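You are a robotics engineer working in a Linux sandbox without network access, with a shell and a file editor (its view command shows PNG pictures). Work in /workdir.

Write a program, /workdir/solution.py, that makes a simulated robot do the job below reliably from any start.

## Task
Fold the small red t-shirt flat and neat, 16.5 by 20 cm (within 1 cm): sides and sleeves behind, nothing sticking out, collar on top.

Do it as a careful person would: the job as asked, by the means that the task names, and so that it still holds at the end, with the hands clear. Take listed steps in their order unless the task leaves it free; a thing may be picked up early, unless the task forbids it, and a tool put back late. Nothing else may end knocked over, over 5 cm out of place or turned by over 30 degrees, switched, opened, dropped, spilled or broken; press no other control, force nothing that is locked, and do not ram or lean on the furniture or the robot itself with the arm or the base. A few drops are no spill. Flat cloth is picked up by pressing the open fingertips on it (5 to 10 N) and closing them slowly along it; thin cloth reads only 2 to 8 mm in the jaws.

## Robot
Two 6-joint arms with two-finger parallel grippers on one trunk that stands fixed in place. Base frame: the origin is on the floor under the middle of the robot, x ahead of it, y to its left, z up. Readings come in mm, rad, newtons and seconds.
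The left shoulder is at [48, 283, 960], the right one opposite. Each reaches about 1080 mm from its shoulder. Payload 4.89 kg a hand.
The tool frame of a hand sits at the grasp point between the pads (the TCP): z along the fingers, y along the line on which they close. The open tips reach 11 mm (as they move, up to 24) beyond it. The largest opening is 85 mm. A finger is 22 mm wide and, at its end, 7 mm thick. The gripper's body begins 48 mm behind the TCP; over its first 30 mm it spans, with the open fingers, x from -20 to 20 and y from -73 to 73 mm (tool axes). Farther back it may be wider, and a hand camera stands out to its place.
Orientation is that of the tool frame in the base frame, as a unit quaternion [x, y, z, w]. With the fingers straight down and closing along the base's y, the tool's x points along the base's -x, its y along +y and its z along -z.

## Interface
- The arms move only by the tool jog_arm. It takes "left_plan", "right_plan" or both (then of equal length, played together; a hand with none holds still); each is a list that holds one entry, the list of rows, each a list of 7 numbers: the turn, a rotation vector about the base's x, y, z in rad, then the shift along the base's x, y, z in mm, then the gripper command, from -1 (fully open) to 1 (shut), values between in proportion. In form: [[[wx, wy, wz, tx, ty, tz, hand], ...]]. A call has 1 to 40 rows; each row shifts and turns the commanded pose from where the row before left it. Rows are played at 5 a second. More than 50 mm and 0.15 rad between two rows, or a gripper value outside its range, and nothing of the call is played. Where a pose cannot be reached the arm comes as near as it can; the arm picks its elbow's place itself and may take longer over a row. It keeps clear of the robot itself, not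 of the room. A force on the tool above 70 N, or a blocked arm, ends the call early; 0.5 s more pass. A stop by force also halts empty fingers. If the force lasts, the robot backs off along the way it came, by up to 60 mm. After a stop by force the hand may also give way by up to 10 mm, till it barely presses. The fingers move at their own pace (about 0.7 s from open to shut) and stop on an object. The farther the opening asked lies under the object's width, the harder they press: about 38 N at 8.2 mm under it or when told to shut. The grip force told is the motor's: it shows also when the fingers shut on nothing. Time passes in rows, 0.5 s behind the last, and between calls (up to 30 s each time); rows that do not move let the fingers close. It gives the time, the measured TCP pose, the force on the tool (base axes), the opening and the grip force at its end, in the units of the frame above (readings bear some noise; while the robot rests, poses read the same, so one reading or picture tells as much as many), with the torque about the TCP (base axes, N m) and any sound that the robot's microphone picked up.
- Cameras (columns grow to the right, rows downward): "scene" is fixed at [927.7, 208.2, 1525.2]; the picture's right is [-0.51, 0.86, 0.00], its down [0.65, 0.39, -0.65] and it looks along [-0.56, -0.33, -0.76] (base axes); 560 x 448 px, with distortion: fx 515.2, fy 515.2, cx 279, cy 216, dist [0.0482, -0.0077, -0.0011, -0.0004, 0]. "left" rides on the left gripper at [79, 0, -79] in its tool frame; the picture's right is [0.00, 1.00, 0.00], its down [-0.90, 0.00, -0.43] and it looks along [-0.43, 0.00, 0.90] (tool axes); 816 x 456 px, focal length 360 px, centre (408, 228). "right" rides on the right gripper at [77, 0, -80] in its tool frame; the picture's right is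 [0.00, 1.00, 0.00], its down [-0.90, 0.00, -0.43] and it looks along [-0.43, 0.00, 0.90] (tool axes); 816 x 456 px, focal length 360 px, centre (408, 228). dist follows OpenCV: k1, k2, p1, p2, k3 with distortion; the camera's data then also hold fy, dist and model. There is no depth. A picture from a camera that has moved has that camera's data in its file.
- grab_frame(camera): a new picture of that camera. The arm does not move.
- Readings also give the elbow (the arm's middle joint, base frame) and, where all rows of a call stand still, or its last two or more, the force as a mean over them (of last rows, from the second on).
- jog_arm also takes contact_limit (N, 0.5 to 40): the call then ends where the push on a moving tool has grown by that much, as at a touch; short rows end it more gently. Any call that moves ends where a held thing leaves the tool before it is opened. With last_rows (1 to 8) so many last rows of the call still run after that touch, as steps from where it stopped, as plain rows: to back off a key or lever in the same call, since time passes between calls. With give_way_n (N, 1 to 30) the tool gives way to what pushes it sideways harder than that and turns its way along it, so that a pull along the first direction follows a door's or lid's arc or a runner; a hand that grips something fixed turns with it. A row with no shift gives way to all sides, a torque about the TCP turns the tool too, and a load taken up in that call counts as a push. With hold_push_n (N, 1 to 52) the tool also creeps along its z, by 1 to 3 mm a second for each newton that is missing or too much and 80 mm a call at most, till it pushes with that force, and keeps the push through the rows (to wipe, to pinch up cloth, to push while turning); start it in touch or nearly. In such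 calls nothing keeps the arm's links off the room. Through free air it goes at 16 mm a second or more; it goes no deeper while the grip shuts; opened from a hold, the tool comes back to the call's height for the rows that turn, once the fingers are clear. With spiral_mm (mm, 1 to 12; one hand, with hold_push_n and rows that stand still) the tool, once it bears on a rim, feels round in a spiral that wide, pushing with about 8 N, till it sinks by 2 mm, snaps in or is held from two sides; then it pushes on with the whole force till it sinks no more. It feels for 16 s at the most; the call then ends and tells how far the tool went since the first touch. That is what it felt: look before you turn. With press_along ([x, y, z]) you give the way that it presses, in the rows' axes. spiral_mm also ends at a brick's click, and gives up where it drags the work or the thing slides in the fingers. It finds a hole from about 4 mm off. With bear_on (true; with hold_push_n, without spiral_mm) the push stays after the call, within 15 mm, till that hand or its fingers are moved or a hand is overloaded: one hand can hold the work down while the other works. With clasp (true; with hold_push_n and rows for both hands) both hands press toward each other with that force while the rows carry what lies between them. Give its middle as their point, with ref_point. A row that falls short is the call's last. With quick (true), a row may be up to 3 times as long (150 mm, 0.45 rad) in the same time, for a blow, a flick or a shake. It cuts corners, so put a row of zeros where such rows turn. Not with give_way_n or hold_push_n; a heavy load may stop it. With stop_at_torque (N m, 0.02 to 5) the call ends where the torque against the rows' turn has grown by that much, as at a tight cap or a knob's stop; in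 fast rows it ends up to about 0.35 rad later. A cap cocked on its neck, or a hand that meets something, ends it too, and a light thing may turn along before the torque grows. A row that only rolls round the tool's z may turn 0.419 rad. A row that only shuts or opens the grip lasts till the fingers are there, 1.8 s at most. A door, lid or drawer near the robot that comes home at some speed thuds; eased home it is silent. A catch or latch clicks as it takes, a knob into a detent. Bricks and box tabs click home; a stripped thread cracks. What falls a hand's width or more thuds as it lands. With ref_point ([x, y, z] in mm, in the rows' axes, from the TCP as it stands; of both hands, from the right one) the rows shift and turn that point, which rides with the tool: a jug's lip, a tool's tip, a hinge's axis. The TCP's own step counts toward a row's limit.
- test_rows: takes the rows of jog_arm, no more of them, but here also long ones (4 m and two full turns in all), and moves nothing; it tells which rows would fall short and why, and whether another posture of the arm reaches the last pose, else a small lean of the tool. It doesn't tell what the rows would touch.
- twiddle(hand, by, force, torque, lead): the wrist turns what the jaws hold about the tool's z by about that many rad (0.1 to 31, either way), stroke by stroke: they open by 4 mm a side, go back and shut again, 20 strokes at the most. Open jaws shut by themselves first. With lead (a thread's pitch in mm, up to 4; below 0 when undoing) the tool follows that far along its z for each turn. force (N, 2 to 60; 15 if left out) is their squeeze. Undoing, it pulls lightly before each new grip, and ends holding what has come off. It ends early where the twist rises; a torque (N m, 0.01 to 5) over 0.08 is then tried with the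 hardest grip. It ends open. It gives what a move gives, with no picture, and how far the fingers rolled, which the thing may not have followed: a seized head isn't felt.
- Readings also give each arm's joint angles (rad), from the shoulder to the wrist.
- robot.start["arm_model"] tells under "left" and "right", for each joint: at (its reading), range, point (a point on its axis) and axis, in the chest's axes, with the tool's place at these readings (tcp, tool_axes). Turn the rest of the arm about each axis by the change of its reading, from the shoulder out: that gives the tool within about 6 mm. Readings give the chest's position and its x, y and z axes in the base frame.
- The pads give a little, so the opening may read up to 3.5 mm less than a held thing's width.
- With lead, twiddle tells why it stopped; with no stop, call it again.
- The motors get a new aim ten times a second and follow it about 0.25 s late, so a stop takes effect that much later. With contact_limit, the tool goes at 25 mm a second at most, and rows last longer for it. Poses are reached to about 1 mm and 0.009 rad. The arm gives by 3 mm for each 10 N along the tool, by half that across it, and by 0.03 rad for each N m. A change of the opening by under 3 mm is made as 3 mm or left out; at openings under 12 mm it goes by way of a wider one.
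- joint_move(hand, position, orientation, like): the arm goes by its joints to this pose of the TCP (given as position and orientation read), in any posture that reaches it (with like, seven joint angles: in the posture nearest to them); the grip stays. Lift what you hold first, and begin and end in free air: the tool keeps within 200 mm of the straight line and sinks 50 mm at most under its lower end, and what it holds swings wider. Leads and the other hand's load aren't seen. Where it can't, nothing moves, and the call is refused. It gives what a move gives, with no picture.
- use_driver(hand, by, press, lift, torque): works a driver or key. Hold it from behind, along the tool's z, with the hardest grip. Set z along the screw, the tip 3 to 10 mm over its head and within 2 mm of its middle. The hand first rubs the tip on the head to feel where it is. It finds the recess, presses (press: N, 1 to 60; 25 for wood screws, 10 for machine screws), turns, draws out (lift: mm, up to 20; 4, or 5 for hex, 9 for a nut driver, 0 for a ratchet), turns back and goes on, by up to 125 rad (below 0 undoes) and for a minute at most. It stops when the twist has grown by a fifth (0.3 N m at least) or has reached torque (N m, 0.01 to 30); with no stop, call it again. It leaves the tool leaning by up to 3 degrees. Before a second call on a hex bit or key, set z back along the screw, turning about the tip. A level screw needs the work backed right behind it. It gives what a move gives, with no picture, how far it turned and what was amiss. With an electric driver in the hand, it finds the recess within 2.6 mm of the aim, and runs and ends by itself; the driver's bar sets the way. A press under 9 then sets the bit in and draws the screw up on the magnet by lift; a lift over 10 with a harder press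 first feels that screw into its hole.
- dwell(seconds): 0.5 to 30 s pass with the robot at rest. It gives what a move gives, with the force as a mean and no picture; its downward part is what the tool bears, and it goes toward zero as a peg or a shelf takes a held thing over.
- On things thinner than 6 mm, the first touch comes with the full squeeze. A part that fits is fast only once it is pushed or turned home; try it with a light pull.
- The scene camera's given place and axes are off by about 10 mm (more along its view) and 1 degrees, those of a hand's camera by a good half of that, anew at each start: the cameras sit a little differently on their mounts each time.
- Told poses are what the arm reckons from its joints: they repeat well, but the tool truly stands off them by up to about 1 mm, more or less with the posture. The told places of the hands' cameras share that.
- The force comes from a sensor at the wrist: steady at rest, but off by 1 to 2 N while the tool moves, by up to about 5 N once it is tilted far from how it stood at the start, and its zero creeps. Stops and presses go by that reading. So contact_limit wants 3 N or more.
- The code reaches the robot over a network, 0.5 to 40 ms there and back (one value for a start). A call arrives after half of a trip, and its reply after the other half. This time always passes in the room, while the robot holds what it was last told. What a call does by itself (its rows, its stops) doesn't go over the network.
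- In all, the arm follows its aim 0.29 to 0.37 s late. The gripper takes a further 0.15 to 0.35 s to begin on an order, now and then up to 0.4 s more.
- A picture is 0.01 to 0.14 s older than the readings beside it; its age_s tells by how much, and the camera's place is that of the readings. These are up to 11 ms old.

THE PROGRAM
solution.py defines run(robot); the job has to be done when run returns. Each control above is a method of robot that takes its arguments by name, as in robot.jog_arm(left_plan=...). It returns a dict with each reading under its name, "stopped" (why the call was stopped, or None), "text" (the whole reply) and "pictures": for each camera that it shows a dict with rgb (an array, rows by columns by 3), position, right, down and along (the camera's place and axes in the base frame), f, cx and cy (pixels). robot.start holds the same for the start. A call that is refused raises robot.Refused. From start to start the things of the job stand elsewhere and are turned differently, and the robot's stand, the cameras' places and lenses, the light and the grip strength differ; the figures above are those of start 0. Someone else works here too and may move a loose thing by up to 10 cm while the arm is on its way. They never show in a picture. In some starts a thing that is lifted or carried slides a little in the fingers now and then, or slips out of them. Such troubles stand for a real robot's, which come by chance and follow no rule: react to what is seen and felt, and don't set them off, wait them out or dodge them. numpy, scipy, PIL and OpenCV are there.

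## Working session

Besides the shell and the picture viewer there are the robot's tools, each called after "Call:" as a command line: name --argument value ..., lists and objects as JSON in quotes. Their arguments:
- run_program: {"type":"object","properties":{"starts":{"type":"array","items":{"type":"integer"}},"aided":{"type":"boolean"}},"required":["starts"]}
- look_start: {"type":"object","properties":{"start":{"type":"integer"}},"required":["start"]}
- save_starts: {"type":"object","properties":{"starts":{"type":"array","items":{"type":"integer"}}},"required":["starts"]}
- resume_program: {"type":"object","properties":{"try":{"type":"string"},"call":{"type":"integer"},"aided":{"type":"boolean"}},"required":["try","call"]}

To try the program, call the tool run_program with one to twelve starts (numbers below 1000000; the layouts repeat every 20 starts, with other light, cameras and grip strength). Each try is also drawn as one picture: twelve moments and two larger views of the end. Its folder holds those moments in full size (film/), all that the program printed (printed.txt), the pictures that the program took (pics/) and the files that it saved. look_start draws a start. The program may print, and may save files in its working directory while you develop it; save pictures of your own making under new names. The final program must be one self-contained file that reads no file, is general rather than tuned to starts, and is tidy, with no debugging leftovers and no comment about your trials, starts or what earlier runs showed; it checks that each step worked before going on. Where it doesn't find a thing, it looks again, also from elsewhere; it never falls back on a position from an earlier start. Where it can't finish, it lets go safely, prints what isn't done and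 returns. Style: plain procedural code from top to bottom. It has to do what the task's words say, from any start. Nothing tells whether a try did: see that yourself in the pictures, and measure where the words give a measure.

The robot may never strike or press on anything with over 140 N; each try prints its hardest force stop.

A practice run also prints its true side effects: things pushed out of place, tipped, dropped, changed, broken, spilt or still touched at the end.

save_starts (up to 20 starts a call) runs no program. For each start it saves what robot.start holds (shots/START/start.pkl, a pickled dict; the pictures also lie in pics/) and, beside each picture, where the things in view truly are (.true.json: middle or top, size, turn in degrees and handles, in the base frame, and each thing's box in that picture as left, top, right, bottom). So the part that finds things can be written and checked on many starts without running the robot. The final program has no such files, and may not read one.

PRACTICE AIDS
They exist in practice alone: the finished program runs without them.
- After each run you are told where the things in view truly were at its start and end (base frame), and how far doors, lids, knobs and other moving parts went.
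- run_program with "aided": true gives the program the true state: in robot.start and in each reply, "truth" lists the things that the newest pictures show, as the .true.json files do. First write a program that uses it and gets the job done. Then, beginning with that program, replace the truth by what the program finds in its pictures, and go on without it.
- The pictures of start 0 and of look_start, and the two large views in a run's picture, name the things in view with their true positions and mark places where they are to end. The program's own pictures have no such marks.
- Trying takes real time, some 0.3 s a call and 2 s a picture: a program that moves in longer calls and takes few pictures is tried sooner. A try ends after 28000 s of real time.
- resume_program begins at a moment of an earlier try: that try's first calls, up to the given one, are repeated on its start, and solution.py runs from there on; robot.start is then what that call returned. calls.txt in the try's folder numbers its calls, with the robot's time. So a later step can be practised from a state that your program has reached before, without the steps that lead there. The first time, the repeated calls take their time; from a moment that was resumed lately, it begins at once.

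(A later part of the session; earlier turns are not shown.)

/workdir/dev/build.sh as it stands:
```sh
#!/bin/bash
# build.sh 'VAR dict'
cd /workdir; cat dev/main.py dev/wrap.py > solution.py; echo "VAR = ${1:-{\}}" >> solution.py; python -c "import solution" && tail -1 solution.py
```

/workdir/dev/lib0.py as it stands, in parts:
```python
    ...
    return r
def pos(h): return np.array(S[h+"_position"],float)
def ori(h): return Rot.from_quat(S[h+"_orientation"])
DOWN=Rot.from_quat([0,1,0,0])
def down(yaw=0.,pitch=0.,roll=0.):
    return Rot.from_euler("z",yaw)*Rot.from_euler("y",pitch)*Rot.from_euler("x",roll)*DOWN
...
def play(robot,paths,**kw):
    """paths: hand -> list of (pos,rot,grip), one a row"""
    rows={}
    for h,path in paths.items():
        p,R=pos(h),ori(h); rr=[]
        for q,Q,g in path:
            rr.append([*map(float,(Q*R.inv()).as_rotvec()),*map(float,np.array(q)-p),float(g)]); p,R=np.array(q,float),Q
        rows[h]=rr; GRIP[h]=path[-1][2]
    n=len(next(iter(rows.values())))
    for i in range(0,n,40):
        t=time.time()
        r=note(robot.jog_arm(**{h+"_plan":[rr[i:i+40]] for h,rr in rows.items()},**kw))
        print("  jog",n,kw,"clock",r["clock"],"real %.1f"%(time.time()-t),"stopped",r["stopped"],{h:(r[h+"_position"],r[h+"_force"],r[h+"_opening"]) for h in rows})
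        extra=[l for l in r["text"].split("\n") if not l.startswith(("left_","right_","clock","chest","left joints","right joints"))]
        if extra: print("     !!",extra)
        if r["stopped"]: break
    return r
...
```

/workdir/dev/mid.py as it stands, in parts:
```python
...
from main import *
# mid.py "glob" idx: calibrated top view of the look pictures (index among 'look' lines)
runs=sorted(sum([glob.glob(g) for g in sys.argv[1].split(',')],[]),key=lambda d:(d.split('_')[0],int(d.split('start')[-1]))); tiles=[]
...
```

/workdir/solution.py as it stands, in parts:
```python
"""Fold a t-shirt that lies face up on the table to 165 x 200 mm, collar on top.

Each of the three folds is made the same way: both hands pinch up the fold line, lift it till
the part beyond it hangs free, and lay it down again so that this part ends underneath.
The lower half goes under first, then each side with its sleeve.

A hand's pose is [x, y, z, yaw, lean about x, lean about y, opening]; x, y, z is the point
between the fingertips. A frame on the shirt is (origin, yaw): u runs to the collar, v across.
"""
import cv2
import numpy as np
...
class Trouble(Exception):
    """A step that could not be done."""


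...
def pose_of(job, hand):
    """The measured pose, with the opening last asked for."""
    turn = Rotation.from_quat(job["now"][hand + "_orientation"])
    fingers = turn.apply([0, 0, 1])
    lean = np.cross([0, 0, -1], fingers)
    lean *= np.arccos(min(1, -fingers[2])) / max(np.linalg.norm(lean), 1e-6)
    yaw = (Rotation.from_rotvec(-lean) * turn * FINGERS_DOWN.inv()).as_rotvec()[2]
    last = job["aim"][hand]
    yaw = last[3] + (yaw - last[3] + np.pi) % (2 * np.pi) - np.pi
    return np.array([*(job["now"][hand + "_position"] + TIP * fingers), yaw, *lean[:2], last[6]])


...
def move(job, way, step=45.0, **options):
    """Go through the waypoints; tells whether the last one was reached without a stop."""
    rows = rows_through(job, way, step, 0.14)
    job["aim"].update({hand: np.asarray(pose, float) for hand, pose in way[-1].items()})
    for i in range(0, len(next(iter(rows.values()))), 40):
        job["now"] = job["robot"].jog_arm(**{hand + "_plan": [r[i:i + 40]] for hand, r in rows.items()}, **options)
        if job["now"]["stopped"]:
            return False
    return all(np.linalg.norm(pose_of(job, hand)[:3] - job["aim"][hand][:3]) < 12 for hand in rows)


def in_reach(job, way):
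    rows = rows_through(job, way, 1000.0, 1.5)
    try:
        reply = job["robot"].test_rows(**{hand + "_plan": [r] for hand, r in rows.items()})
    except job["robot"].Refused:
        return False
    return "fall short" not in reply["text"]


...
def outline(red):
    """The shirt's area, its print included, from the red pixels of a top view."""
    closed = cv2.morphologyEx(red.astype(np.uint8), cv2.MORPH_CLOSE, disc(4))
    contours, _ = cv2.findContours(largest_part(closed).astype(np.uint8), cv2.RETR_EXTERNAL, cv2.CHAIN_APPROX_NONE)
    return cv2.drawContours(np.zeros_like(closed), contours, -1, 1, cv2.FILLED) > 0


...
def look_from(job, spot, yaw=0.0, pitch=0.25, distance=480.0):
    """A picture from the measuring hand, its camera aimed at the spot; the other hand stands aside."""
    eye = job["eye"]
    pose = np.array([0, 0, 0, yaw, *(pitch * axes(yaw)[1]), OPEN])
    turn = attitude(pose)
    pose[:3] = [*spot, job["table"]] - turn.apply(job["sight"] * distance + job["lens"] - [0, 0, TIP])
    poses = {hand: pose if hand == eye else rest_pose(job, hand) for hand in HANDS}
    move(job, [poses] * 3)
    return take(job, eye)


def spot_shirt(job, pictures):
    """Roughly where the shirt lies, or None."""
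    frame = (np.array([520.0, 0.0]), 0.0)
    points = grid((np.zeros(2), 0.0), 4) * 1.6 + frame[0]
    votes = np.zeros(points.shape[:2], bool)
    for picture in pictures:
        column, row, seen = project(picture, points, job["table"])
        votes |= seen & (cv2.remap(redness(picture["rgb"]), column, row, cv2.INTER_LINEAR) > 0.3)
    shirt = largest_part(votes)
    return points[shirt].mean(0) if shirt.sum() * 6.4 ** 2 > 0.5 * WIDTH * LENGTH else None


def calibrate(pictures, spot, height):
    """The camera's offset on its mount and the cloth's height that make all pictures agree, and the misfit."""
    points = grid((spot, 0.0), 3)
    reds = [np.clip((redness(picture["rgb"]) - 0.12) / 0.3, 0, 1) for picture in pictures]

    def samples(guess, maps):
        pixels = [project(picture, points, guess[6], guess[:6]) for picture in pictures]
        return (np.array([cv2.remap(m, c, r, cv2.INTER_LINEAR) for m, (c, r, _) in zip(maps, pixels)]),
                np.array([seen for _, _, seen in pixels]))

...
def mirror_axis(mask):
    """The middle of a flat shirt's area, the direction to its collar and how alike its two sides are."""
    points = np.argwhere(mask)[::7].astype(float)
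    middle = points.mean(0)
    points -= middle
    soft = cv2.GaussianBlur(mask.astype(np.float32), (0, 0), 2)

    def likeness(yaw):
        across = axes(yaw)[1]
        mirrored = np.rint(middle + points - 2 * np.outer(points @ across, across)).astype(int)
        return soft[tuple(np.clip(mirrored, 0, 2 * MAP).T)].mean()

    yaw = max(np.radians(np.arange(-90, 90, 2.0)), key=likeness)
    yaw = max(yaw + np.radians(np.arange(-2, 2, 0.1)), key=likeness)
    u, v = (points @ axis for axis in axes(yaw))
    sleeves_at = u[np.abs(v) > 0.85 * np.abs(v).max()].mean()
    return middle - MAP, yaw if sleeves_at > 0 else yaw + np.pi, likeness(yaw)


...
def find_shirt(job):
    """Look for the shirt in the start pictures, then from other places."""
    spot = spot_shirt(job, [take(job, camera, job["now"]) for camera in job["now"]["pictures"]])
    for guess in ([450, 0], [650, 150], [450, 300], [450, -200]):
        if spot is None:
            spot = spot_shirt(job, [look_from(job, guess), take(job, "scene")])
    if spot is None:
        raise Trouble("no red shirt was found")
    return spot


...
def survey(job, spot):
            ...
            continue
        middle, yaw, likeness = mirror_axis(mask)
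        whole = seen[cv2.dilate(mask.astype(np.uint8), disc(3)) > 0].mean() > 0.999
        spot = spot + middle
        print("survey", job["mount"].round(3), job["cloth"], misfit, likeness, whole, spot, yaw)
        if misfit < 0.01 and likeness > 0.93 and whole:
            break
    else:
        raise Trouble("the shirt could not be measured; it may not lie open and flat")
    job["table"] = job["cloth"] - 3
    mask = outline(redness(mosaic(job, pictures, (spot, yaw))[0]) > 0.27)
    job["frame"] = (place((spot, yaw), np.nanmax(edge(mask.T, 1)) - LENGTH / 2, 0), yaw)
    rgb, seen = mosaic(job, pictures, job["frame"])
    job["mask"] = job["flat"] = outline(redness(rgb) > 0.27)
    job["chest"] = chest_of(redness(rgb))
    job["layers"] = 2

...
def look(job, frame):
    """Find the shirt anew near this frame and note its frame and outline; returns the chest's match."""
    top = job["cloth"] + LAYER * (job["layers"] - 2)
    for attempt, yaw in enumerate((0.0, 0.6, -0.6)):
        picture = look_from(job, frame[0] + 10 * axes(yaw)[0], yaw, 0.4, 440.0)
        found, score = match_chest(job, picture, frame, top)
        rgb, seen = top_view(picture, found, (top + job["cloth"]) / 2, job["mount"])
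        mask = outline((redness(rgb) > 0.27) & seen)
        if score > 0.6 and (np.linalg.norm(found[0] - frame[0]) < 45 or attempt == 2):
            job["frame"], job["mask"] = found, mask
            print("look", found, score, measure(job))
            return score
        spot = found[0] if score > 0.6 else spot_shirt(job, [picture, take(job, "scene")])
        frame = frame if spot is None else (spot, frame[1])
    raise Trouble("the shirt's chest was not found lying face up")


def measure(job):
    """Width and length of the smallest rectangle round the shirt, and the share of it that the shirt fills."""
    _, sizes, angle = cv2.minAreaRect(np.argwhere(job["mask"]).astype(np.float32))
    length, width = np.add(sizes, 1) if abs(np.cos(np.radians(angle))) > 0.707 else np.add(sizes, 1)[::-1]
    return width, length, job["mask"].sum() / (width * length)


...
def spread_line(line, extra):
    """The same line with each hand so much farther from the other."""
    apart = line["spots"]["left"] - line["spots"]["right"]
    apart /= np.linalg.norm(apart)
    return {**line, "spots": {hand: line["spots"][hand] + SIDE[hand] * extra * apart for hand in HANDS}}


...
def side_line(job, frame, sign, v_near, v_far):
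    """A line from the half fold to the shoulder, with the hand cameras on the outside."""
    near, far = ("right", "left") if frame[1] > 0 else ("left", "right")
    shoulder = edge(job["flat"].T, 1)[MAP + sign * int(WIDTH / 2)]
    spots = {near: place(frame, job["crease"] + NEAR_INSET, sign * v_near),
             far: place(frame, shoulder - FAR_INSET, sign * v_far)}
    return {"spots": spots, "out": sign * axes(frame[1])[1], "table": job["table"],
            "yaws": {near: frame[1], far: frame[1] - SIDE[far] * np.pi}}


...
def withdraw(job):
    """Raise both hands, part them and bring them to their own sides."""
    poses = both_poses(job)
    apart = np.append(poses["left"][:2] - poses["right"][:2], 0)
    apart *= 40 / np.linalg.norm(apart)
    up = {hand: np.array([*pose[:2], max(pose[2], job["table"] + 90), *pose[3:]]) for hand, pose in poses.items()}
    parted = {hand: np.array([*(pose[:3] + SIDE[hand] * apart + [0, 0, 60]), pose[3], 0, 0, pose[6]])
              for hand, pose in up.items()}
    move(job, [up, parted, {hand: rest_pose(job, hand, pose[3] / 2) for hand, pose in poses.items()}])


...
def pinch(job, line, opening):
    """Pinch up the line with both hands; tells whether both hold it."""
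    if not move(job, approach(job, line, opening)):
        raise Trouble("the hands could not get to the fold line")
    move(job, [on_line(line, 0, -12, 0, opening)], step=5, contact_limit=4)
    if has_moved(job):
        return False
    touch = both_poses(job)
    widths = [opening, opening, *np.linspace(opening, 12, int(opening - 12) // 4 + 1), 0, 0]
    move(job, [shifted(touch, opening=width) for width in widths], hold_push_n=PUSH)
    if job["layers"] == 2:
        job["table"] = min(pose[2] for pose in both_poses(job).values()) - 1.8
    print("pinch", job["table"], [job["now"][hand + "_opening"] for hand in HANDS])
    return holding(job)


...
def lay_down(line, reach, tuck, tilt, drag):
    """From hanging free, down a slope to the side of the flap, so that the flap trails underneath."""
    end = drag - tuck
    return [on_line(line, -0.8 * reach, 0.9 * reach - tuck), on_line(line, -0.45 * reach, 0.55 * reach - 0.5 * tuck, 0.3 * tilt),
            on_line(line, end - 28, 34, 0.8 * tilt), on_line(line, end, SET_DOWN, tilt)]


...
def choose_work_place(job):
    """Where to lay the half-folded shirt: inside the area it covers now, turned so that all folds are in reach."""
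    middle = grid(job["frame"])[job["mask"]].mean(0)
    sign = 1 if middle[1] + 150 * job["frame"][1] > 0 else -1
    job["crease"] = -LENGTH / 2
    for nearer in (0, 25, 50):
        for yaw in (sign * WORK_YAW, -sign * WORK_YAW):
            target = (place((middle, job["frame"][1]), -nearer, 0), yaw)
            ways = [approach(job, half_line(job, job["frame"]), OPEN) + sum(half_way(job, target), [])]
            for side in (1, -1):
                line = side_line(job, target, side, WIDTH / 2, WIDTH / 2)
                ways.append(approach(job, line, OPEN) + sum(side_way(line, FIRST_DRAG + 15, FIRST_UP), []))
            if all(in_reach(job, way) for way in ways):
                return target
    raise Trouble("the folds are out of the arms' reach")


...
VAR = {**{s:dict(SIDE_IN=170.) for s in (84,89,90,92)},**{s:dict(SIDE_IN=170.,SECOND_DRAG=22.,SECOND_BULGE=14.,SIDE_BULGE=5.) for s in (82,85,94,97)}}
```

View /workdir/pics/t.png

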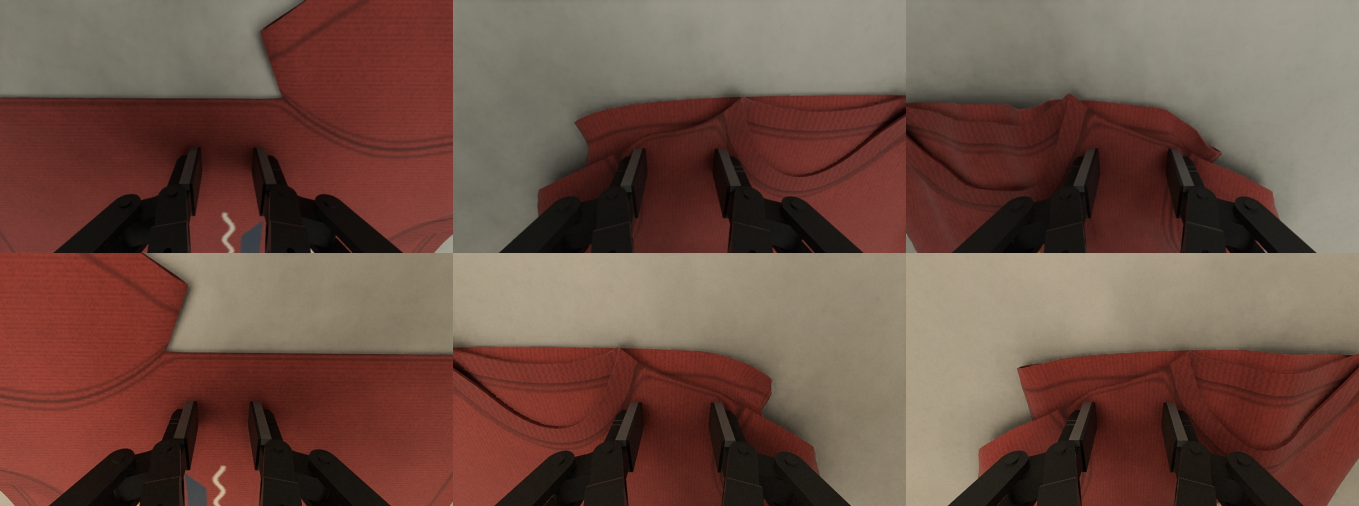

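```bash
cd /workdir; grep -l "^pinch.*\[4.4, [678]\|^pinch.*\[5.3, [678]" runs/01[1-3]_*/log.txt; cp dev/main.py dev/main_v1.py; cat > dev/main.py <<'EOF'
"""Fold a t-shirt that lies face up on the table to 165 x 200 mm, collar on top.

Each of the three folds is made the same way: both hands pinch up the fold line, lift it till
the part beyond it hangs free, and lay it down again so that this part ends underneath.
The lower half goes under first, then each side with its sleeve.

A hand's pose is [x, y, z, yaw, lean about x, lean about y, opening]; x, y, z is the point
between the fingertips. A frame on the shirt is (origin, yaw): u runs to the collar, v across.
Lengths are in mm, angles in rad.
"""
import cv2
import numpy as np
from scipy.optimize import least_squares
from scipy.spatial.transform import Rotation

WIDTH, LENGTH, TOLERANCE = 165.0, 200.0, 10.0
ATTEMPTS = 3

HANDS = ("left", "right")
SIDE = {"left": 1, "right": -1}
FINGERS_DOWN = Rotation.from_quat([0, 1, 0, 0])
TIP = 24.0                  # how far the shut fingertips reach beyond the TCP
OPEN = 85.0
USUAL_TABLE = 750.0         # only aims the first look; the height is then measured

MAP = 320                   # half size of the top views, one pixel a millimetre
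RED = 0.27                  # redness from which on a pixel is cloth
EDGE_LOSS = 1.25            # so much of a shaded edge is too dull to count as red
LAYER = 3.0                 # height that a loose layer of cloth adds

PUSH = 7.0                  # N on the cloth while the fingers close
SET_DOWN = 9.0              # height of the fingertips where they let a fold go
DRAG = 15.0                 # a fold is drawn so far past its place, to pull both layers taut
WORK_YAW = 0.75             # turned so far, the shirt leaves the wrists room for the side folds
HALF_PINCH, SIDE_PINCH = 34.0, 44.0     # openings with which a pinch begins
HALF_TILT, SIDE_TILT = 0.6, 0.7         # lean of the fingers when they set a fold down
HALF_INSET, NEAR_INSET, FAR_INSET = 40.0, 20.0, 28.0    # from a pinch to the end of its line
HALF_SHIFT = 2.0            # the half fold lies so much lower, to keep the hem behind the collar
FIRST_BULGE, SECOND_BULGE = 1.5, 9.0    # width that a side fold adds beyond its pinched line
SWING_IN, SWING_UP = 153.0, 143.0       # where a side's fold line is taken for its flap to hang


class Trouble(Exception):
    """A step that could not be done."""


# ---------------------------------------------------------------- moving

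def axes(yaw):
    return np.array([np.cos(yaw), np.sin(yaw)]), np.array([-np.sin(yaw), np.cos(yaw)])


def place(frame, u, v):
    along, across = axes(frame[1])
    return frame[0] + np.multiply.outer(u, along) + np.multiply.outer(v, across)


def attitude(pose):
    return Rotation.from_rotvec([*pose[4:6], 0]) * Rotation.from_rotvec([0, 0, pose[3]]) * FINGERS_DOWN


def pose_of(job, hand):
    """The measured pose, with the opening last asked for."""
    turn = Rotation.from_quat(job["now"][hand + "_orientation"])
    fingers = turn.apply([0, 0, 1])
    lean = np.cross([0, 0, -1], fingers)
    lean *= np.arccos(min(1, -fingers[2])) / max(np.linalg.norm(lean), 1e-6)
    yaw = (Rotation.from_rotvec(-lean) * turn * FINGERS_DOWN.inv()).as_rotvec()[2]
    last = job["aim"][hand]
    yaw = last[3] + (yaw - last[3] + np.pi) % (2 * np.pi) - np.pi
    return np.array([*(job["now"][hand + "_position"] + TIP * fingers), yaw, *lean[:2], last[6]])


def both_poses(job):
    return {hand: pose_of(job, hand) for hand in HANDS}


def with_opening(poses, opening):
    return {hand: np.append(pose[:6], opening) for hand, pose in poses.items()}


def rest_pose(job, hand, yaw=0.0, opening=OPEN):
    return np.array([450, 340 * SIDE[hand], job["table"] + 240, yaw, 0, 0, opening])


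def rows_through(job, way, step, turn):
    """Rows for both hands through the waypoints, each a dict of poses by hand."""
    paths = {hand: [pose] for hand, pose in both_poses(job).items()}
    for point in way:
        change = {hand: point[hand] - paths[hand][-1] for hand in HANDS}
        count = int(np.ceil(max(max((np.linalg.norm(d[:3]) + TIP * np.linalg.norm(d[4:6])) / step,
                                    np.linalg.norm(d[3:6]) / turn, 1) for d in change.values())))
        for hand, path in paths.items():
            path += [np.append(path[-1][:6] + change[hand][:6] * (i + 1) / count, point[hand][6])
                     for i in range(count)]
    rows = {}
    for hand, path in paths.items():
        turns = [attitude(pose) for pose in path]
        tcps = [pose[:3] - r.apply([0, 0, TIP]) for pose, r in zip(path, turns)]
        rows[hand] = [[*(turns[i] * turns[i - 1].inv()).as_rotvec().tolist(), *(tcps[i] - tcps[i - 1]).tolist(),
                       float(np.clip(1 - 2 * path[i][6] / OPEN, -1, 1))] for i in range(1, len(path))]
    return rows


def move(job, way, step=45.0, **options):
    """Go through the waypoints; tells whether the last one was reached without a stop."""
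    rows = rows_through(job, way, step, 0.14)
    job["aim"] = way[-1]
    for i in range(0, len(rows["left"]), 40):
        job["now"] = job["robot"].jog_arm(left_plan=[rows["left"][i:i + 40]],
                                          right_plan=[rows["right"][i:i + 40]], **options)
        if job["now"]["stopped"]:
            return False
    return all(np.linalg.norm(pose[:3] - way[-1][hand][:3]) < 12 for hand, pose in both_poses(job).items())


def in_reach(job, way):
    rows = rows_through(job, way, 1000.0, 1.5)
    try:
        reply = job["robot"].test_rows(left_plan=[rows["left"]], right_plan=[rows["right"]])
    except job["robot"].Refused:
        return False
    return "fall short" not in reply["text"]


def withdraw(job):
    """Raise both hands, part them and bring them to their own sides."""
    poses = both_poses(job)
    apart = np.append(poses["left"][:2] - poses["right"][:2], 0)
    apart *= 40 / np.linalg.norm(apart)
    up = {hand: np.array([*pose[:2], max(pose[2], job["table"] + 90), *pose[3:]]) for hand, pose in poses.items()}
    parted = {hand: np.array([*(pose[:3] + SIDE[hand] * apart + [0, 0, 60]), pose[3], 0, 0, pose[6]])
              for hand, pose in up.items()}
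    move(job, [up, parted, {hand: rest_pose(job, hand, pose[3] / 2) for hand, pose in poses.items()}])


# ---------------------------------------------------------------- seeing

def redness(rgb):
    r, g, b = np.moveaxis(rgb.astype(np.float32), -1, 0)
    return (r - g - np.abs(g - b)) / (r + 10)


def disc(radius):
    return cv2.getStructuringElement(cv2.MORPH_ELLIPSE, (2 * radius + 1, 2 * radius + 1))


def grown(mask, radius):
    return cv2.dilate(mask.astype(np.uint8), disc(radius)) > 0


def largest_part(mask):
    count, labels, stats, _ = cv2.connectedComponentsWithStats(mask.astype(np.uint8))
    return labels == 1 + np.argmax(stats[1:, cv2.CC_STAT_AREA]) if count > 1 else mask


def outline(red):
    """The shirt's area, its print included, from the red pixels of a top view."""
    closed = largest_part(~grown(~grown(red, 4), 4)).astype(np.uint8)
    contours, _ = cv2.findContours(closed, cv2.RETR_EXTERNAL, cv2.CHAIN_APPROX_NONE)
    return cv2.drawContours(np.zeros_like(closed), contours, -1, 1, cv2.FILLED) > 0


def edge(mask, sign):
    """For each row of the mask, how far it reaches to that side of the middle (0 at the least)."""
    return np.where(mask, sign * (np.arange(2 * MAP + 1) - MAP) + 0.5, 0).max(1)


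def grid(frame, step=1, half=MAP):
    ticks = np.arange(-half, half + 1, step, dtype=float)
    return place(frame, *np.meshgrid(ticks, ticks, indexing="ij"))


def project(picture, points, height, mount=np.zeros(6)):
    """Pixels of points on a level plane, and which of them are in view and clear of the fingers.

    mount is the camera's shift and turn from its told place, in its own axes."""
    camera = np.array([picture["right"], picture["down"], picture["along"]], float).T
    rays = np.concatenate([points, np.full(points.shape[:-1] + (1,), height)], -1) - picture["position"]
    rays = (rays @ camera - mount[:3]) @ Rotation.from_rotvec(mount[3:6]).as_matrix()
    x, y = np.moveaxis(rays[..., :2] / np.maximum(rays[..., 2:], 1), -1, 0)
    square = np.minimum(x * x + y * y, 3)
    k1, k2, p1, p2, k3 = picture.get("dist", np.zeros(5))
    gain = 1 + square * (k1 + square * (k2 + square * k3))
    column = picture["cx"] + picture["f"] * (x * gain + 2 * p1 * x * y + p2 * (square + 2 * x * x))
    row = picture["cy"] + picture.get("fy", picture["f"]) * (y * gain + p1 * (square + 2 * y * y) + 2 * p2 * x * y)
    rows, columns = picture["rgb"].shape[:2]
    seen = (rays[..., 2] > 1) & (square < 3) & (column > 1) & (column < columns - 2) & (row > 1) & (row < rows - 2)
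    if picture["gap"] is not None:
        seen &= (y < 0.08) | (np.abs(x) < picture["gap"] / 130 - 0.4)
    return column.astype(np.float32), row.astype(np.float32), seen


def top_view(job, pictures, frame, height):
    """Redness as from straight above (rows along the frame's u, columns along its v), and where it was seen."""
    total, count = 0, 0
    for picture in pictures:
        column, row, seen = project(picture, grid(frame), height, job["mount"])
        total = total + seen * redness(cv2.remap(np.ascontiguousarray(picture["rgb"]), column, row, cv2.INTER_LINEAR))
        count = count + seen
    return (total / np.maximum(count, 1)).astype(np.float32), count > 0


def take(job, camera, reply=None):
    reply = reply or job["robot"].grab_frame(camera=camera)
    return {**reply["pictures"][camera], "gap": job["now"].get(camera + "_opening")}


def choose_eye(job, hand):
    """Make this hand the measuring one."""
    start = job["robot"].start
    into_tool = Rotation.from_quat(start[hand + "_orientation"]).inv()
    job["eye"] = hand
    job["lens"] = into_tool.apply(np.subtract(start["pictures"][hand]["position"], start[hand + "_position"]))
    job["sight"] = into_tool.apply(start["pictures"][hand]["along"])


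def look_from(job, spot, yaw=0.0, pitch=0.25, distance=480.0):
    """A picture from the measuring hand, its camera aimed at the spot; the other hand stands aside."""
    pose = np.array([0, 0, 0, yaw, *(pitch * axes(yaw)[1]), OPEN])
    pose[:3] = [*spot, job["table"]] - attitude(pose).apply(job["sight"] * distance + job["lens"] - [0, 0, TIP])
    poses = {hand: pose if hand == job["eye"] else rest_pose(job, hand) for hand in HANDS}
    move(job, [poses] * 3)
    return take(job, job["eye"])


def spot_shirt(job, pictures):
    """Roughly where the shirt lies, or None."""
    step = 6
    points = grid((np.array([520.0, 0.0]), 0.0), step, 510)
    votes = np.zeros(points.shape[:2], bool)
    for picture in pictures:
        column, row, seen = project(picture, points, job["table"])
        votes |= seen & (cv2.remap(redness(picture["rgb"]), column, row, cv2.INTER_LINEAR) > RED + 0.03)
    shirt = largest_part(votes)
    return points[shirt].mean(0) if shirt.sum() * step ** 2 > 0.5 * WIDTH * LENGTH else None


def find_shirt(job):
    """Look for the shirt in the start pictures, then from other places."""
    start = job["robot"].start
    spot = spot_shirt(job, [take(job, camera, start) for camera in start["pictures"]])
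    for hand, aim in (("left", [450, 100]), ("left", [650, 250]), ("right", [650, -250]), ("right", [400, -100])):
        if spot is None:
            choose_eye(job, hand)
            spot = spot_shirt(job, [look_from(job, aim), take(job, "scene")])
    if spot is None:
        raise Trouble("no red shirt was found")
    return spot


def calibrate(pictures, spot, height):
    """The camera's offset on its mount and the cloth's height that make all pictures agree, and the misfit."""
    points = grid((spot, 0.0), 3)
    reds = [np.clip((redness(picture["rgb"]) - 0.12) / 0.3, 0, 1) for picture in pictures]

    def samples(guess, maps):
        pixels = [project(picture, points, guess[6], guess[:6]) for picture in pictures]
        return (np.array([cv2.remap(m, c, r, cv2.INTER_LINEAR) for m, (c, r, _) in zip(maps, pixels)]),
                np.array([seen for _, _, seen in pixels]))

    def spread(values, seen):
        mean = (values * seen).sum(0) / np.maximum(seen.sum(0), 1)
        return (values - mean)[seen]

    sweep = [np.array([0, 0, 0, 0, 0, 0, h]) for h in height + np.arange(-120, 121, 15.0)]
    guess = min(sweep, key=lambda g: np.mean(spread(*samples(g, reds)) ** 2))
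    usual = np.array([6, 6, 6, 0.01, 0.01, 0.01, 20])
    for blur in (6, 2.5, 1.2):
        maps = [cv2.GaussianBlur(red, (0, 0), blur) for red in reds]
        seen = np.array([~grown(~s, int(blur) + 1) for s in samples(guess, maps)[1]])

        def misfit(g):
            return np.append(spread(samples(g, maps)[0], seen), 0.15 * g[:6] / usual[:6])

        def slopes(g):
            return np.array([(misfit(g + d) - misfit(g - d)) / (2 * d.sum()) for d in np.diag(usual * 0.05)]).T

        guess = least_squares(misfit, guess, slopes, x_scale=usual, max_nfev=12).x
    values, seen = samples(guess, reds)
    return guess[:6], guess[6], np.sum(np.abs(spread(values, seen)) > 0.45) / max(values[seen].sum(), 1)


def mirror_axis(mask):
    """The middle of a flat shirt's area, the direction to its collar and how alike its two sides are."""
    points = np.argwhere(mask)[::7].astype(float)
    middle = points.mean(0)
    points -= middle
    soft = cv2.GaussianBlur(mask.astype(np.float32), (0, 0), 2)

    def likeness(yaw):
        across = axes(yaw)[1]
        mirrored = np.rint(middle + points - 2 * np.outer(points @ across, across)).astype(int)
        return soft[tuple(np.clip(mirrored, 0, 2 * MAP).T)].mean()

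    yaw = max(np.radians(np.arange(-90, 90, 2.0)), key=likeness)
    yaw = max(yaw + np.radians(np.arange(-2, 2, 0.1)), key=likeness)
    u, v = (points @ axis for axis in axes(yaw))
    sleeves_ahead = u[np.abs(v) > 0.85 * np.abs(v).max()].mean() > 0
    return middle - MAP, yaw if sleeves_ahead else yaw - np.copysign(np.pi, yaw), likeness(yaw)


def note_shape(job, frame, view):
    job["frame"], job["red"] = frame, view > RED
    job["mask"] = outline(job["red"])
    job["crease"] = max(-np.median(edge(job["mask"].T, -1)[MAP - 70:MAP + 70]), -0.6 * LENGTH)


def survey(job, spot):
    """Calibrate the hand's camera on the flat shirt and measure the shirt.

    Its frame gets the origin in the middle of the chest, the part that is to stay on top."""
    choose_eye(job, "left" if spot[1] > 0 else "right")
    side = SIDE[job["eye"]]
    for attempt in range(ATTEMPTS + 1):
        higher = 25.0 * attempt
        pictures = [look_from(job, spot + [40, 0], 0.0, 0.25, 500 + higher)]
        seen_at = spot_shirt(job, pictures)
        spot = spot if seen_at is None else seen_at
        pictures += [look_from(job, spot + [180, 120 * side], 0.0, 0.25, 450 + higher),
                     look_from(job, spot + 40 * axes(1.4 * side)[0], 1.4 * side, 0.2, 340 + higher),
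                     look_from(job, spot + 40 * axes(-1.4 * side)[0], -1.4 * side, 0.4, 480 + higher)]
        job["mount"], job["cloth"], misfit = calibrate(pictures, spot, job["table"])
        view, seen = top_view(job, pictures, (spot, 0.0), job["cloth"])
        mask = outline(view > RED)
        if mask.sum() > 2 * WIDTH * LENGTH:
            middle, yaw, likeness = mirror_axis(mask)
            spot = spot + middle
            if misfit < 0.003 and likeness > 0.93 and seen[grown(mask, 3)].mean() > 0.998:
                break
    else:
        raise Trouble("the shirt could not be measured; it may not lie open and flat")
    collar = edge(outline(top_view(job, pictures, (spot, yaw), job["cloth"])[0] > RED).T, 1).max()
    frame = (place((spot, yaw), collar - LENGTH / 2, 0), yaw)
    view, _ = top_view(job, pictures, frame, job["cloth"])
    note_shape(job, frame, view)
    half_u, half_v = int(LENGTH / 2) - 16, int(WIDTH / 2) - 22
    job["chest"] = view[MAP - half_u:MAP + half_u + 1, MAP - half_v:MAP + half_v + 1].copy()
    job["flat"], job["table"], job["layers"] = job["mask"], job["cloth"] - LAYER, 2


def top_height(job):
    return job["cloth"] + LAYER * (job["layers"] - 2)


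def edge_height(job):
    return (job["cloth"] + top_height(job)) / 2


def match_chest(job, picture, frame):
    """The frame of the chest as it lies now, found by its print, and the quality of the match (1 at best)."""
    for step, turns in ((3, np.radians(np.arange(-48, 49, 4.0))), (1, np.radians(np.arange(-3, 3.1, 0.5)))):
        chest = cv2.GaussianBlur(job["chest"], (0, 0), step)[::step, ::step]
        view = cv2.GaussianBlur(top_view(job, [picture], frame, top_height(job))[0], (0, 0), step)
        matches = []
        for turn in turns:
            turned = cv2.warpAffine(view, cv2.getRotationMatrix2D((MAP, MAP), -np.degrees(turn), 1), view.shape)
            misfit, _, (j, i), _ = cv2.minMaxLoc(cv2.matchTemplate(turned[::step, ::step], chest, cv2.TM_SQDIFF))
            u, v = np.array([i, j]) * step + np.array(job["chest"].shape) // 2 - MAP
            yaw = frame[1] + turn
            matches.append(((place((frame[0], yaw), u, v), yaw), 1 - misfit / (chest.var() * chest.size)))
        frame, quality = max(matches, key=lambda match: match[1])
    return frame, quality


def look(job, frame):
    """Find the shirt anew near this frame, chest up, and note its frame and outline."""
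    for yaw in (0.0, 0.0, 0.6, -0.6):
        picture = look_from(job, frame[0] + 10 * axes(yaw)[0], yaw, 0.4, 440.0)
        found, quality = match_chest(job, picture, frame)
        if quality > 0.5 and np.linalg.norm(found[0] - frame[0]) < 45:
            return note_shape(job, found, top_view(job, [picture], found, edge_height(job))[0])
        spot = spot_shirt(job, [picture, take(job, "scene")])
        frame = found if quality > 0.5 else frame if spot is None else (spot, frame[1])
    raise Trouble("the shirt's chest was not found lying face up")


def has_moved(job):
    """Whether the measuring hand's close view disagrees with the shirt as last seen."""
    picture = take(job, job["eye"])
    view, seen = top_view(job, [picture], job["frame"], edge_height(job))
    seen &= np.linalg.norm(grid(job["frame"]) - picture["position"][:2], axis=-1) < 130
    wrong = seen & np.where(view > RED, ~grown(job["red"], 9), ~grown(~job["red"], 9))
    return wrong.sum() > 300


def measure(job):
    """Width and length of the smallest rectangle round the shirt, and the share of it that the shirt fills."""
    _, sizes, angle = cv2.minAreaRect(np.argwhere(job["mask"]).astype(np.float32))
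    length, width = np.add(sizes, 1) if abs(np.cos(np.radians(angle))) > 0.707 else np.add(sizes, 1)[::-1]
    return width + 2 * EDGE_LOSS, length + 2 * EDGE_LOSS, job["mask"].sum() / (width * length)


def side_edge(job, sign):
    """Places u along the body between the half fold and the shoulder, and how far that side reaches at them."""
    u = np.arange(int(job["crease"]) + 15, int(LENGTH / 2) - 35)
    return u, edge(job["mask"], sign)[MAP + u]


# ---------------------------------------------------------------- fold lines and the hands' ways

def half_line(job, frame):
    """The line across the body, with the hand cameras on the outside; out points to the flap."""
    u = -LENGTH / 2 - HALF_SHIFT
    spots = {hand: place(frame, u, SIDE[hand] * (edge(job["flat"], SIDE[hand])[MAP + int(u) - 20] - HALF_INSET))
             for hand in HANDS}
    return {"spots": spots, "out": -axes(frame[1])[0],
            "yaws": {hand: frame[1] - SIDE[hand] * np.pi / 2 for hand in HANDS}}


def side_line(job, frame, sign, crease, offsets):
    """A line from the half fold to the shoulder; offsets is a polynomial in u for its distance from the middle."""
    near, far = ("right", "left") if frame[1] > 0 else ("left", "right")
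    shoulder = edge(job["flat"].T, 1)[MAP + sign * int(WIDTH / 2)]
    spots = {hand: place(frame, u, sign * np.polyval(offsets, u))
             for hand, u in ((near, crease + NEAR_INSET), (far, shoulder - FAR_INSET))}
    return {"spots": spots, "out": sign * axes(frame[1])[1],
            "yaws": {near: frame[1], far: frame[1] - SIDE[far] * np.pi}}


def spread_line(line, extra):
    """The same line with each hand so much farther from the other."""
    apart = line["spots"]["left"] - line["spots"]["right"]
    apart /= np.linalg.norm(apart)
    return {**line, "spots": {hand: line["spots"][hand] + SIDE[hand] * extra * apart for hand in HANDS}}


def on_line(job, line, offset, height, tilt=0.0, opening=0.0):
    """Both hands over the line, moved by offset to the side of the flap and leaning that way."""
    out = line["out"]
    return {hand: np.array([*(line["spots"][hand] + offset * out), job["table"] + height, line["yaws"][hand],
                            -tilt * out[1], tilt * out[0], opening]) for hand in HANDS}


def approach(job, line, opening):
    low = 20 + LAYER * job["layers"]
    return [{hand: rest_pose(job, hand, line["yaws"][hand] / 2, opening) for hand in HANDS},
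            on_line(job, spread_line(line, 40), 0, 130, 0, opening),
            on_line(job, line, 0, low + 25, 0, opening), on_line(job, line, 0, low, 0, opening)]


def lay_down(job, line, reach, tuck, tilt):
    """From hanging free, down a slope to the side of the flap, so that the flap trails underneath.

    tuck is the length of cloth that each side of the fold has in the jaws."""
    end = DRAG - tuck
    return [on_line(job, line, -0.8 * reach, 0.9 * reach - tuck),
            on_line(job, line, -0.45 * reach, 0.55 * reach - 0.5 * tuck, 0.3 * tilt),
            on_line(job, line, end - 28, 34, 0.8 * tilt), on_line(job, line, end, SET_DOWN, tilt)]


def half_ways(job, line, target):
    """Up till both halves hang, over to the target, a rest for the swinging to end, and down."""
    line, goal = spread_line(line, 2), spread_line(half_line(job, target), 2)
    tuck, reach = HALF_PINCH / 2 - 3, LENGTH + 5
    lift = [on_line(job, line, -tuck, 35), on_line(job, line, -50, 140), on_line(job, line, -70, reach + 20)]
    lift += [on_line(job, goal, -reach - 10, reach + 15)] * 8
    return lift, [on_line(job, goal, -reach + 5, reach - 15)] + lay_down(job, goal, reach, tuck, HALF_TILT)


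def side_ways(job, line):
    """Up and inward till the side and its sleeve hang, and down again."""
    line = spread_line(line, 1)
    tuck = SIDE_PINCH / 2 - 3
    lift = [on_line(job, line, -tuck, 35), on_line(job, line, -45, 0.66 * SWING_UP),
            on_line(job, line, -95, 0.97 * SWING_UP), on_line(job, line, -SWING_IN, SWING_UP)]
    return lift, lay_down(job, line, SWING_IN + 5, tuck, SIDE_TILT)


def choose_work_place(job):
    """Where to lay the half-folded shirt: on the area it covers now, turned so that all folds are in reach."""
    middle = grid(job["frame"])[job["mask"]].mean(0)
    outward = 1 if middle[1] + 150 * job["frame"][1] > 0 else -1
    first = half_line(job, job["frame"])
    for nearer in (0, 25, 50):
        for yaw in (outward * WORK_YAW, -outward * WORK_YAW):
            target = (place((middle, job["frame"][1]), -nearer, 0), yaw)
            ways = [approach(job, first, OPEN) + sum(half_ways(job, first, target), [])]
            for sign in (1, -1):
                line = side_line(job, target, sign, -LENGTH / 2, [WIDTH / 2 + DRAG])
                ways.append(approach(job, line, OPEN) + sum(side_ways(job, line), []))
            if all(in_reach(job, way) for way in ways):
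                return target
    raise Trouble("the folds are out of the arms' reach")


# ---------------------------------------------------------------- folding

def holding(job):
    return [hand for hand in HANDS if 1.5 < job["now"][hand + "_opening"] < 20]


def let_go(job, opening):
    """Open the jaws without lowering the under finger, draw them back along the fingers and clear the shirt."""
    opened, back = {}, {}
    for hand, pose in both_poses(job).items():
        closing, fingers = attitude(pose).apply([[0, 1, 0], [0, 0, 1]])
        travel = max(opening - job["now"][hand + "_opening"], 0) / 2
        rise = closing * closing[2] * travel / max(abs(closing[2]), 0.4)
        opened[hand] = np.array([*(pose[:3] + rise), *pose[3:6], opening])
        back[hand] = np.array([*(opened[hand][:3] - 40 * fingers), *pose[3:6], opening])
    move(job, [opened] * 4 + [back], step=15)
    withdraw(job)


def pinch(job, line, opening):
    """Pinch up the line with both hands; if the shirt has moved or isn't held, clear it and tell so."""
    if not move(job, approach(job, line, opening)):
        raise Trouble("the hands could not get to the fold line")
    move(job, [on_line(job, line, 0, -24, 0, opening)], step=5, contact_limit=4)
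    if job["now"]["stopped"] and not has_moved(job):
        touch = both_poses(job)
        widths = [opening, opening, *np.linspace(opening, 12, int(opening - 12) // 4 + 1), 0, 0]
        move(job, [with_opening(touch, width) for width in widths], hold_push_n=PUSH)
        if len(holding(job)) == 2:
            if job["layers"] == 2:
                job["table"] = min(pose[2] for pose in both_poses(job).values()) - 1.8
            return True
    let_go(job, opening)
    return False


def carry(job, lift, lay, opening):
    """Lift the pinched line and lay it down. Whatever is still held after a slip is laid down as well."""
    move(job, lift, step=25)
    if holding(job) and not move(job, lay, step=20) and holding(job):
        move(job, lay[-1:], step=20, contact_limit=10)
    let_go(job, opening)


def fold_half(job):
    """Fold the lower half under the chest."""
    for _ in range(ATTEMPTS + 1):
        target = choose_work_place(job)
        line = half_line(job, job["frame"])
        if pinch(job, line, HALF_PINCH):
            carry(job, *half_ways(job, line, target), 20.0)
            job["layers"] = 4
            look(job, (place(target, -DRAG, 0), target[1]))
            if abs(measure(job)[1] - LENGTH) < TOLERANCE:
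                return
        elif job["layers"] == 2:
            survey(job, job["frame"][0] - LENGTH / 2 * axes(job["frame"][1])[0])
        else:
            look(job, job["frame"])
    raise Trouble("the lower half did not go under evenly")


def fold_side(job, sign, first):
    """Fold a side under with its sleeve; the second one is placed by the first one's edge."""
    for _ in range(ATTEMPTS):
        offsets = [WIDTH / 2 - FIRST_BULGE]
        if not first:
            u, other = side_edge(job, -sign)
            offsets = np.polyfit(u, WIDTH - SECOND_BULGE - other, 1)
        line = side_line(job, job["frame"], sign, job["crease"], offsets)
        held = pinch(job, line, SIDE_PINCH)
        if held:
            carry(job, *side_ways(job, line), 24.0)
            job["layers"] = 7 if first else 10
        look(job, job["frame"])
        if held and np.abs(side_edge(job, sign)[1] - WIDTH / 2).max() < 2.5 * TOLERANCE:
            return
    raise Trouble("a side did not go under evenly")


def even_out(job):
    """Fold a side anew while the width is off; gives the final measures."""
    for _ in range(ATTEMPTS):
        if abs(measure(job)[0] - WIDTH) < TOLERANCE - 1.5:
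            break
        fold_side(job, max((1, -1), key=lambda sign: abs(side_edge(job, sign)[1] - WIDTH / 2).max()), False)
    width, length, fill = measure(job)
    if max(abs(width - WIDTH), abs(length - LENGTH)) > TOLERANCE or fill < 0.85:
        raise Trouble(f"it measures {width:.0f} x {length:.0f} mm and fills {fill:.0%} of that rectangle")
    return width, length


def give_up(job):
    """Set down whatever is held and clear the table."""
    if holding(job):
        move(job, [{hand: np.array([*pose[:2], job["table"] + 30, *pose[3:]])
                    for hand, pose in both_poses(job).items()}], step=15, contact_limit=10)
    let_go(job, SIDE_PINCH)


def run(robot):
    job = {"robot": robot, "now": robot.start, "table": USUAL_TABLE,
           "aim": {hand: np.array([0, 0, 0, 0, 0, 0, OPEN]) for hand in HANDS}}
    todo = ["the half fold", "the first side", "the second side", "the size"]
    try:
        survey(job, find_shirt(job))
        fold_half(job)
        todo.pop(0)
        sign = 1 if job["frame"][1] > 0 else -1
        fold_side(job, sign, True)
        todo.pop(0)
        fold_side(job, -sign, False)
        todo.pop(0)
        print("The shirt is folded to %.0f x %.0f mm, collar on top." % even_out(job))
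    except (Trouble, robot.Refused) as trouble:
        print(f"Not done: {', '.join(todo)} ({trouble}).")
        try:
            give_up(job)
        except robot.Refused as refusal:
            print(f"The hands could not be cleared ({refusal}).")
EOF
cat > dev/wrap.py <<'EOF'


# ================= dev wrapper
import os, time, traceback, pickle
_print = print
def print(*a):
    with open("log.txt", "a") as f: f.write(" ".join(str(x) for x in a) + "\n")
np.set_printoptions(precision=3, suppress=True, linewidth=200)
JOB = {}
class Proxy:
    def __init__(s, robot): s.r = robot; s.start = robot.start; s.Refused = robot.Refused; s.n = 0
    def __getattr__(s, name):
        def call(**kw):
            t = time.time(); s.n += 1
            r = getattr(s.r, name)(**kw)
            if name == "jog_arm":
                n = len([v for k, v in kw.items() if k.endswith("_plan")][0][0])
                print("   #%d jog" % s.n, n, {k: v for k, v in kw.items() if not k.endswith("_plan")}, "t=%.1f real %.0f" % (r["clock"], time.time() - t), (r["stopped"] or "")[:60],
                      *[(r[h + "_position"], r[h + "_force"], r[h + "_opening"]) for h in HANDS])
                extra = [l for l in r["text"].split("\n") if not l.startswith(("left_", "right_", "clock", "chest", "left joints", "right joints"))]
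                if extra and not (r["stopped"] and "contact_limit" in kw): print("     !!", extra)
                for t_ in r.get("truth", []):
                    if "shirt" in t_["name"] and JOB.get("frame") is not None:
                        fr = JOB["frame"]; a = np.array(axes(fr[1])); P = np.array(t_["own_corners"] + [t_["neck"]])
                        print("      T", t_["top_z"], np.c_[(P[:, :2] - fr[0]) @ a.T, P[:, 2] - 740].round().astype(int).tolist())
            elif name == "test_rows":
                if "fall short" in r["text"]: print("   #%d test" % s.n, r["text"][:300])
            else:
                print("   #%d" % s.n, name, kw, [{k: t.get(k) for k in ("centre", "top_z", "neck")} for t in r.get("truth", []) if "shirt" in t["name"]])
            return r
        return call
FAULT = None; PRESS = False; COUNT = {}
def tick(k): COUNT[k] = COUNT.get(k, 0) + 1; return COUNT[k]
_run, _find, _look, _match, _cal, _survey, _pinch, _side_line, _half_line, _carry, _moved = run, find_shirt, look, match_chest, calibrate, survey, pinch, side_line, half_line, carry, has_moved
def find_shirt(job):
    global JOB
    JOB = job
    return _find(job)
def calibrate(*a):
    r = _cal(*a); print("survey", r[0], r[1], r[2]); return r
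def survey(job, spot):
    _survey(job, spot); print("frame", job["frame"])
    if FAULT and FAULT[0] == "move" and FAULT[1] == 0 and tick("move") == 1: job["frame"] = (job["frame"][0] + FAULT[2], job["frame"][1])
def match_chest(*a):
    r = _match(*a); print("match %.2f" % r[1]); return r
def look(job, frame):
    _look(job, frame); print("look", job["frame"][0].round(1), "%.3f" % job["frame"][1], "%.0f x %.0f f%.2f" % measure(job), "crease", job["crease"], "edges", side_edge(job, 1)[1][[5, 70, 130]], side_edge(job, -1)[1][[5, 70, 130]])
    if FAULT and FAULT[0] == "move" and FAULT[1] == tick("look"): job["frame"] = (job["frame"][0] + FAULT[2], job["frame"][1])
def has_moved(job):
    picture = take(job, job["eye"])
    view, seen = top_view(job, [picture], job["frame"], edge_height(job))
    seen &= np.linalg.norm(grid(job["frame"]) - picture["position"][:2], axis=-1) < 130
    wrong = seen & np.where(view > RED, ~grown(job["red"], 9), ~grown(~job["red"], 9))
    print("moved?", wrong.sum()); return wrong.sum() > 300
def pinch(job, line, opening):
    a = np.array(axes(job["frame"][1])); n = tick("pinch")
    if FAULT and FAULT[0] == "off" and FAULT[1] == n:
        for h, d in zip(HANDS, FAULT[2]): line["spots"][h] += d * line["out"]
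    r = _pinch(job, line, opening); print("pinch", r, "%.1f" % job["table"], [job["now"][h + "_opening"] for h in HANDS], [((line["spots"][h] - job["frame"][0]) @ a.T).round().tolist() for h in HANDS]); return r
def carry(job, lift, lay, opening):
    if FAULT and FAULT[0] == "slip" and FAULT[1] == tick("carry"):
        k = FAULT[3]
        for p in lift[k:] + lay: p[FAULT[2]] = np.append(p[FAULT[2]][:6], 30.0)
    return _carry(job, lift, lay, opening)
def run(robot):
    st = int(os.getcwd().split("start")[-1].split("_")[0])
    V = VAR.get(st, {}); globals().update(V); print("start", st, V, time.time())
    try:
        _run(Proxy(robot)); job = JOB
        if PRESS:
            for v in (-60, 0, 60):
                for u in (-80, -10, 55):
                    def at(z): return {h: np.array([*place(job["frame"], u, v), job["table"] + z, job["frame"][1], 0, 0, 30.]) if h == job["eye"] else rest_pose(job, h) for h in HANDS}
                    move(job, [at(70), at(8), at(8), at(70)], step=25)
            look(job, job["frame"])
        if "frame" in job:
            pickle.dump({k: v for k, v in job.items() if k not in ("robot", "now")}, open("job.pkl", "wb"))
            for s_ in (1, -1):
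                look_from(job, place(job["frame"], s_ * 100, s_ * 82 * np.sign(job["frame"][1])), 0.0, 0.44, 380.0)
            look_from(job, job["frame"][0], -SIDE[job["eye"]] * 1.0, -0.5, 260.0)
    except Exception:
        print(traceback.format_exc())
    print("end", time.time())
EOF
dev/build.sh '{101:dict(FAULT=("off",3,(14,14))),103:dict(FAULT=("off",3,(20,20))),104:dict(FAULT=("off",3,(14,0))),109:dict(FAULT=("off",3,(-16,-16))),105:dict(FAULT=("off",3,(0,16))),114:dict(FAULT=("move",0,[25,10]),PRESS=True),107:dict(FAULT=("move",1,[-15,15]),PRESS=True),110:dict(FAULT=("move",2,[40,-50]),PRESS=True),112:dict(FAULT=("slip",2,"left",2)),117:dict(FAULT=("slip",3,"right",2)),118:dict(FAULT=("slip",1,"right",1)),119:dict(FAULT=("slip",1,"left",3))}'
```

```text
runs/012_start62/log.txt
runs/013_start90/log.txt
VAR = {101:dict(FAULT=("off",3,(14,14))),103:dict(FAULT=("off",3,(20,20))),104:dict(FAULT=("off",3,(14,0))),109:dict(FAULT=("off",3,(-16,-16))),105:dict(FAULT=("off",3,(0,16))),114:dict(FAULT=("move",0,[25,10]),PRESS=True),107:dict(FAULT=("move",1,[-15,15]),PRESS=True),110:dict(FAULT=("move",2,[40,-50]),PRESS=True),112:dict(FAULT=("slip",2,"left",2)),117:dict(FAULT=("slip",3,"right",2)),118:dict(FAULT=("slip",1,"right",1)),119:dict(FAULT=("slip",1,"left",3))}
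```

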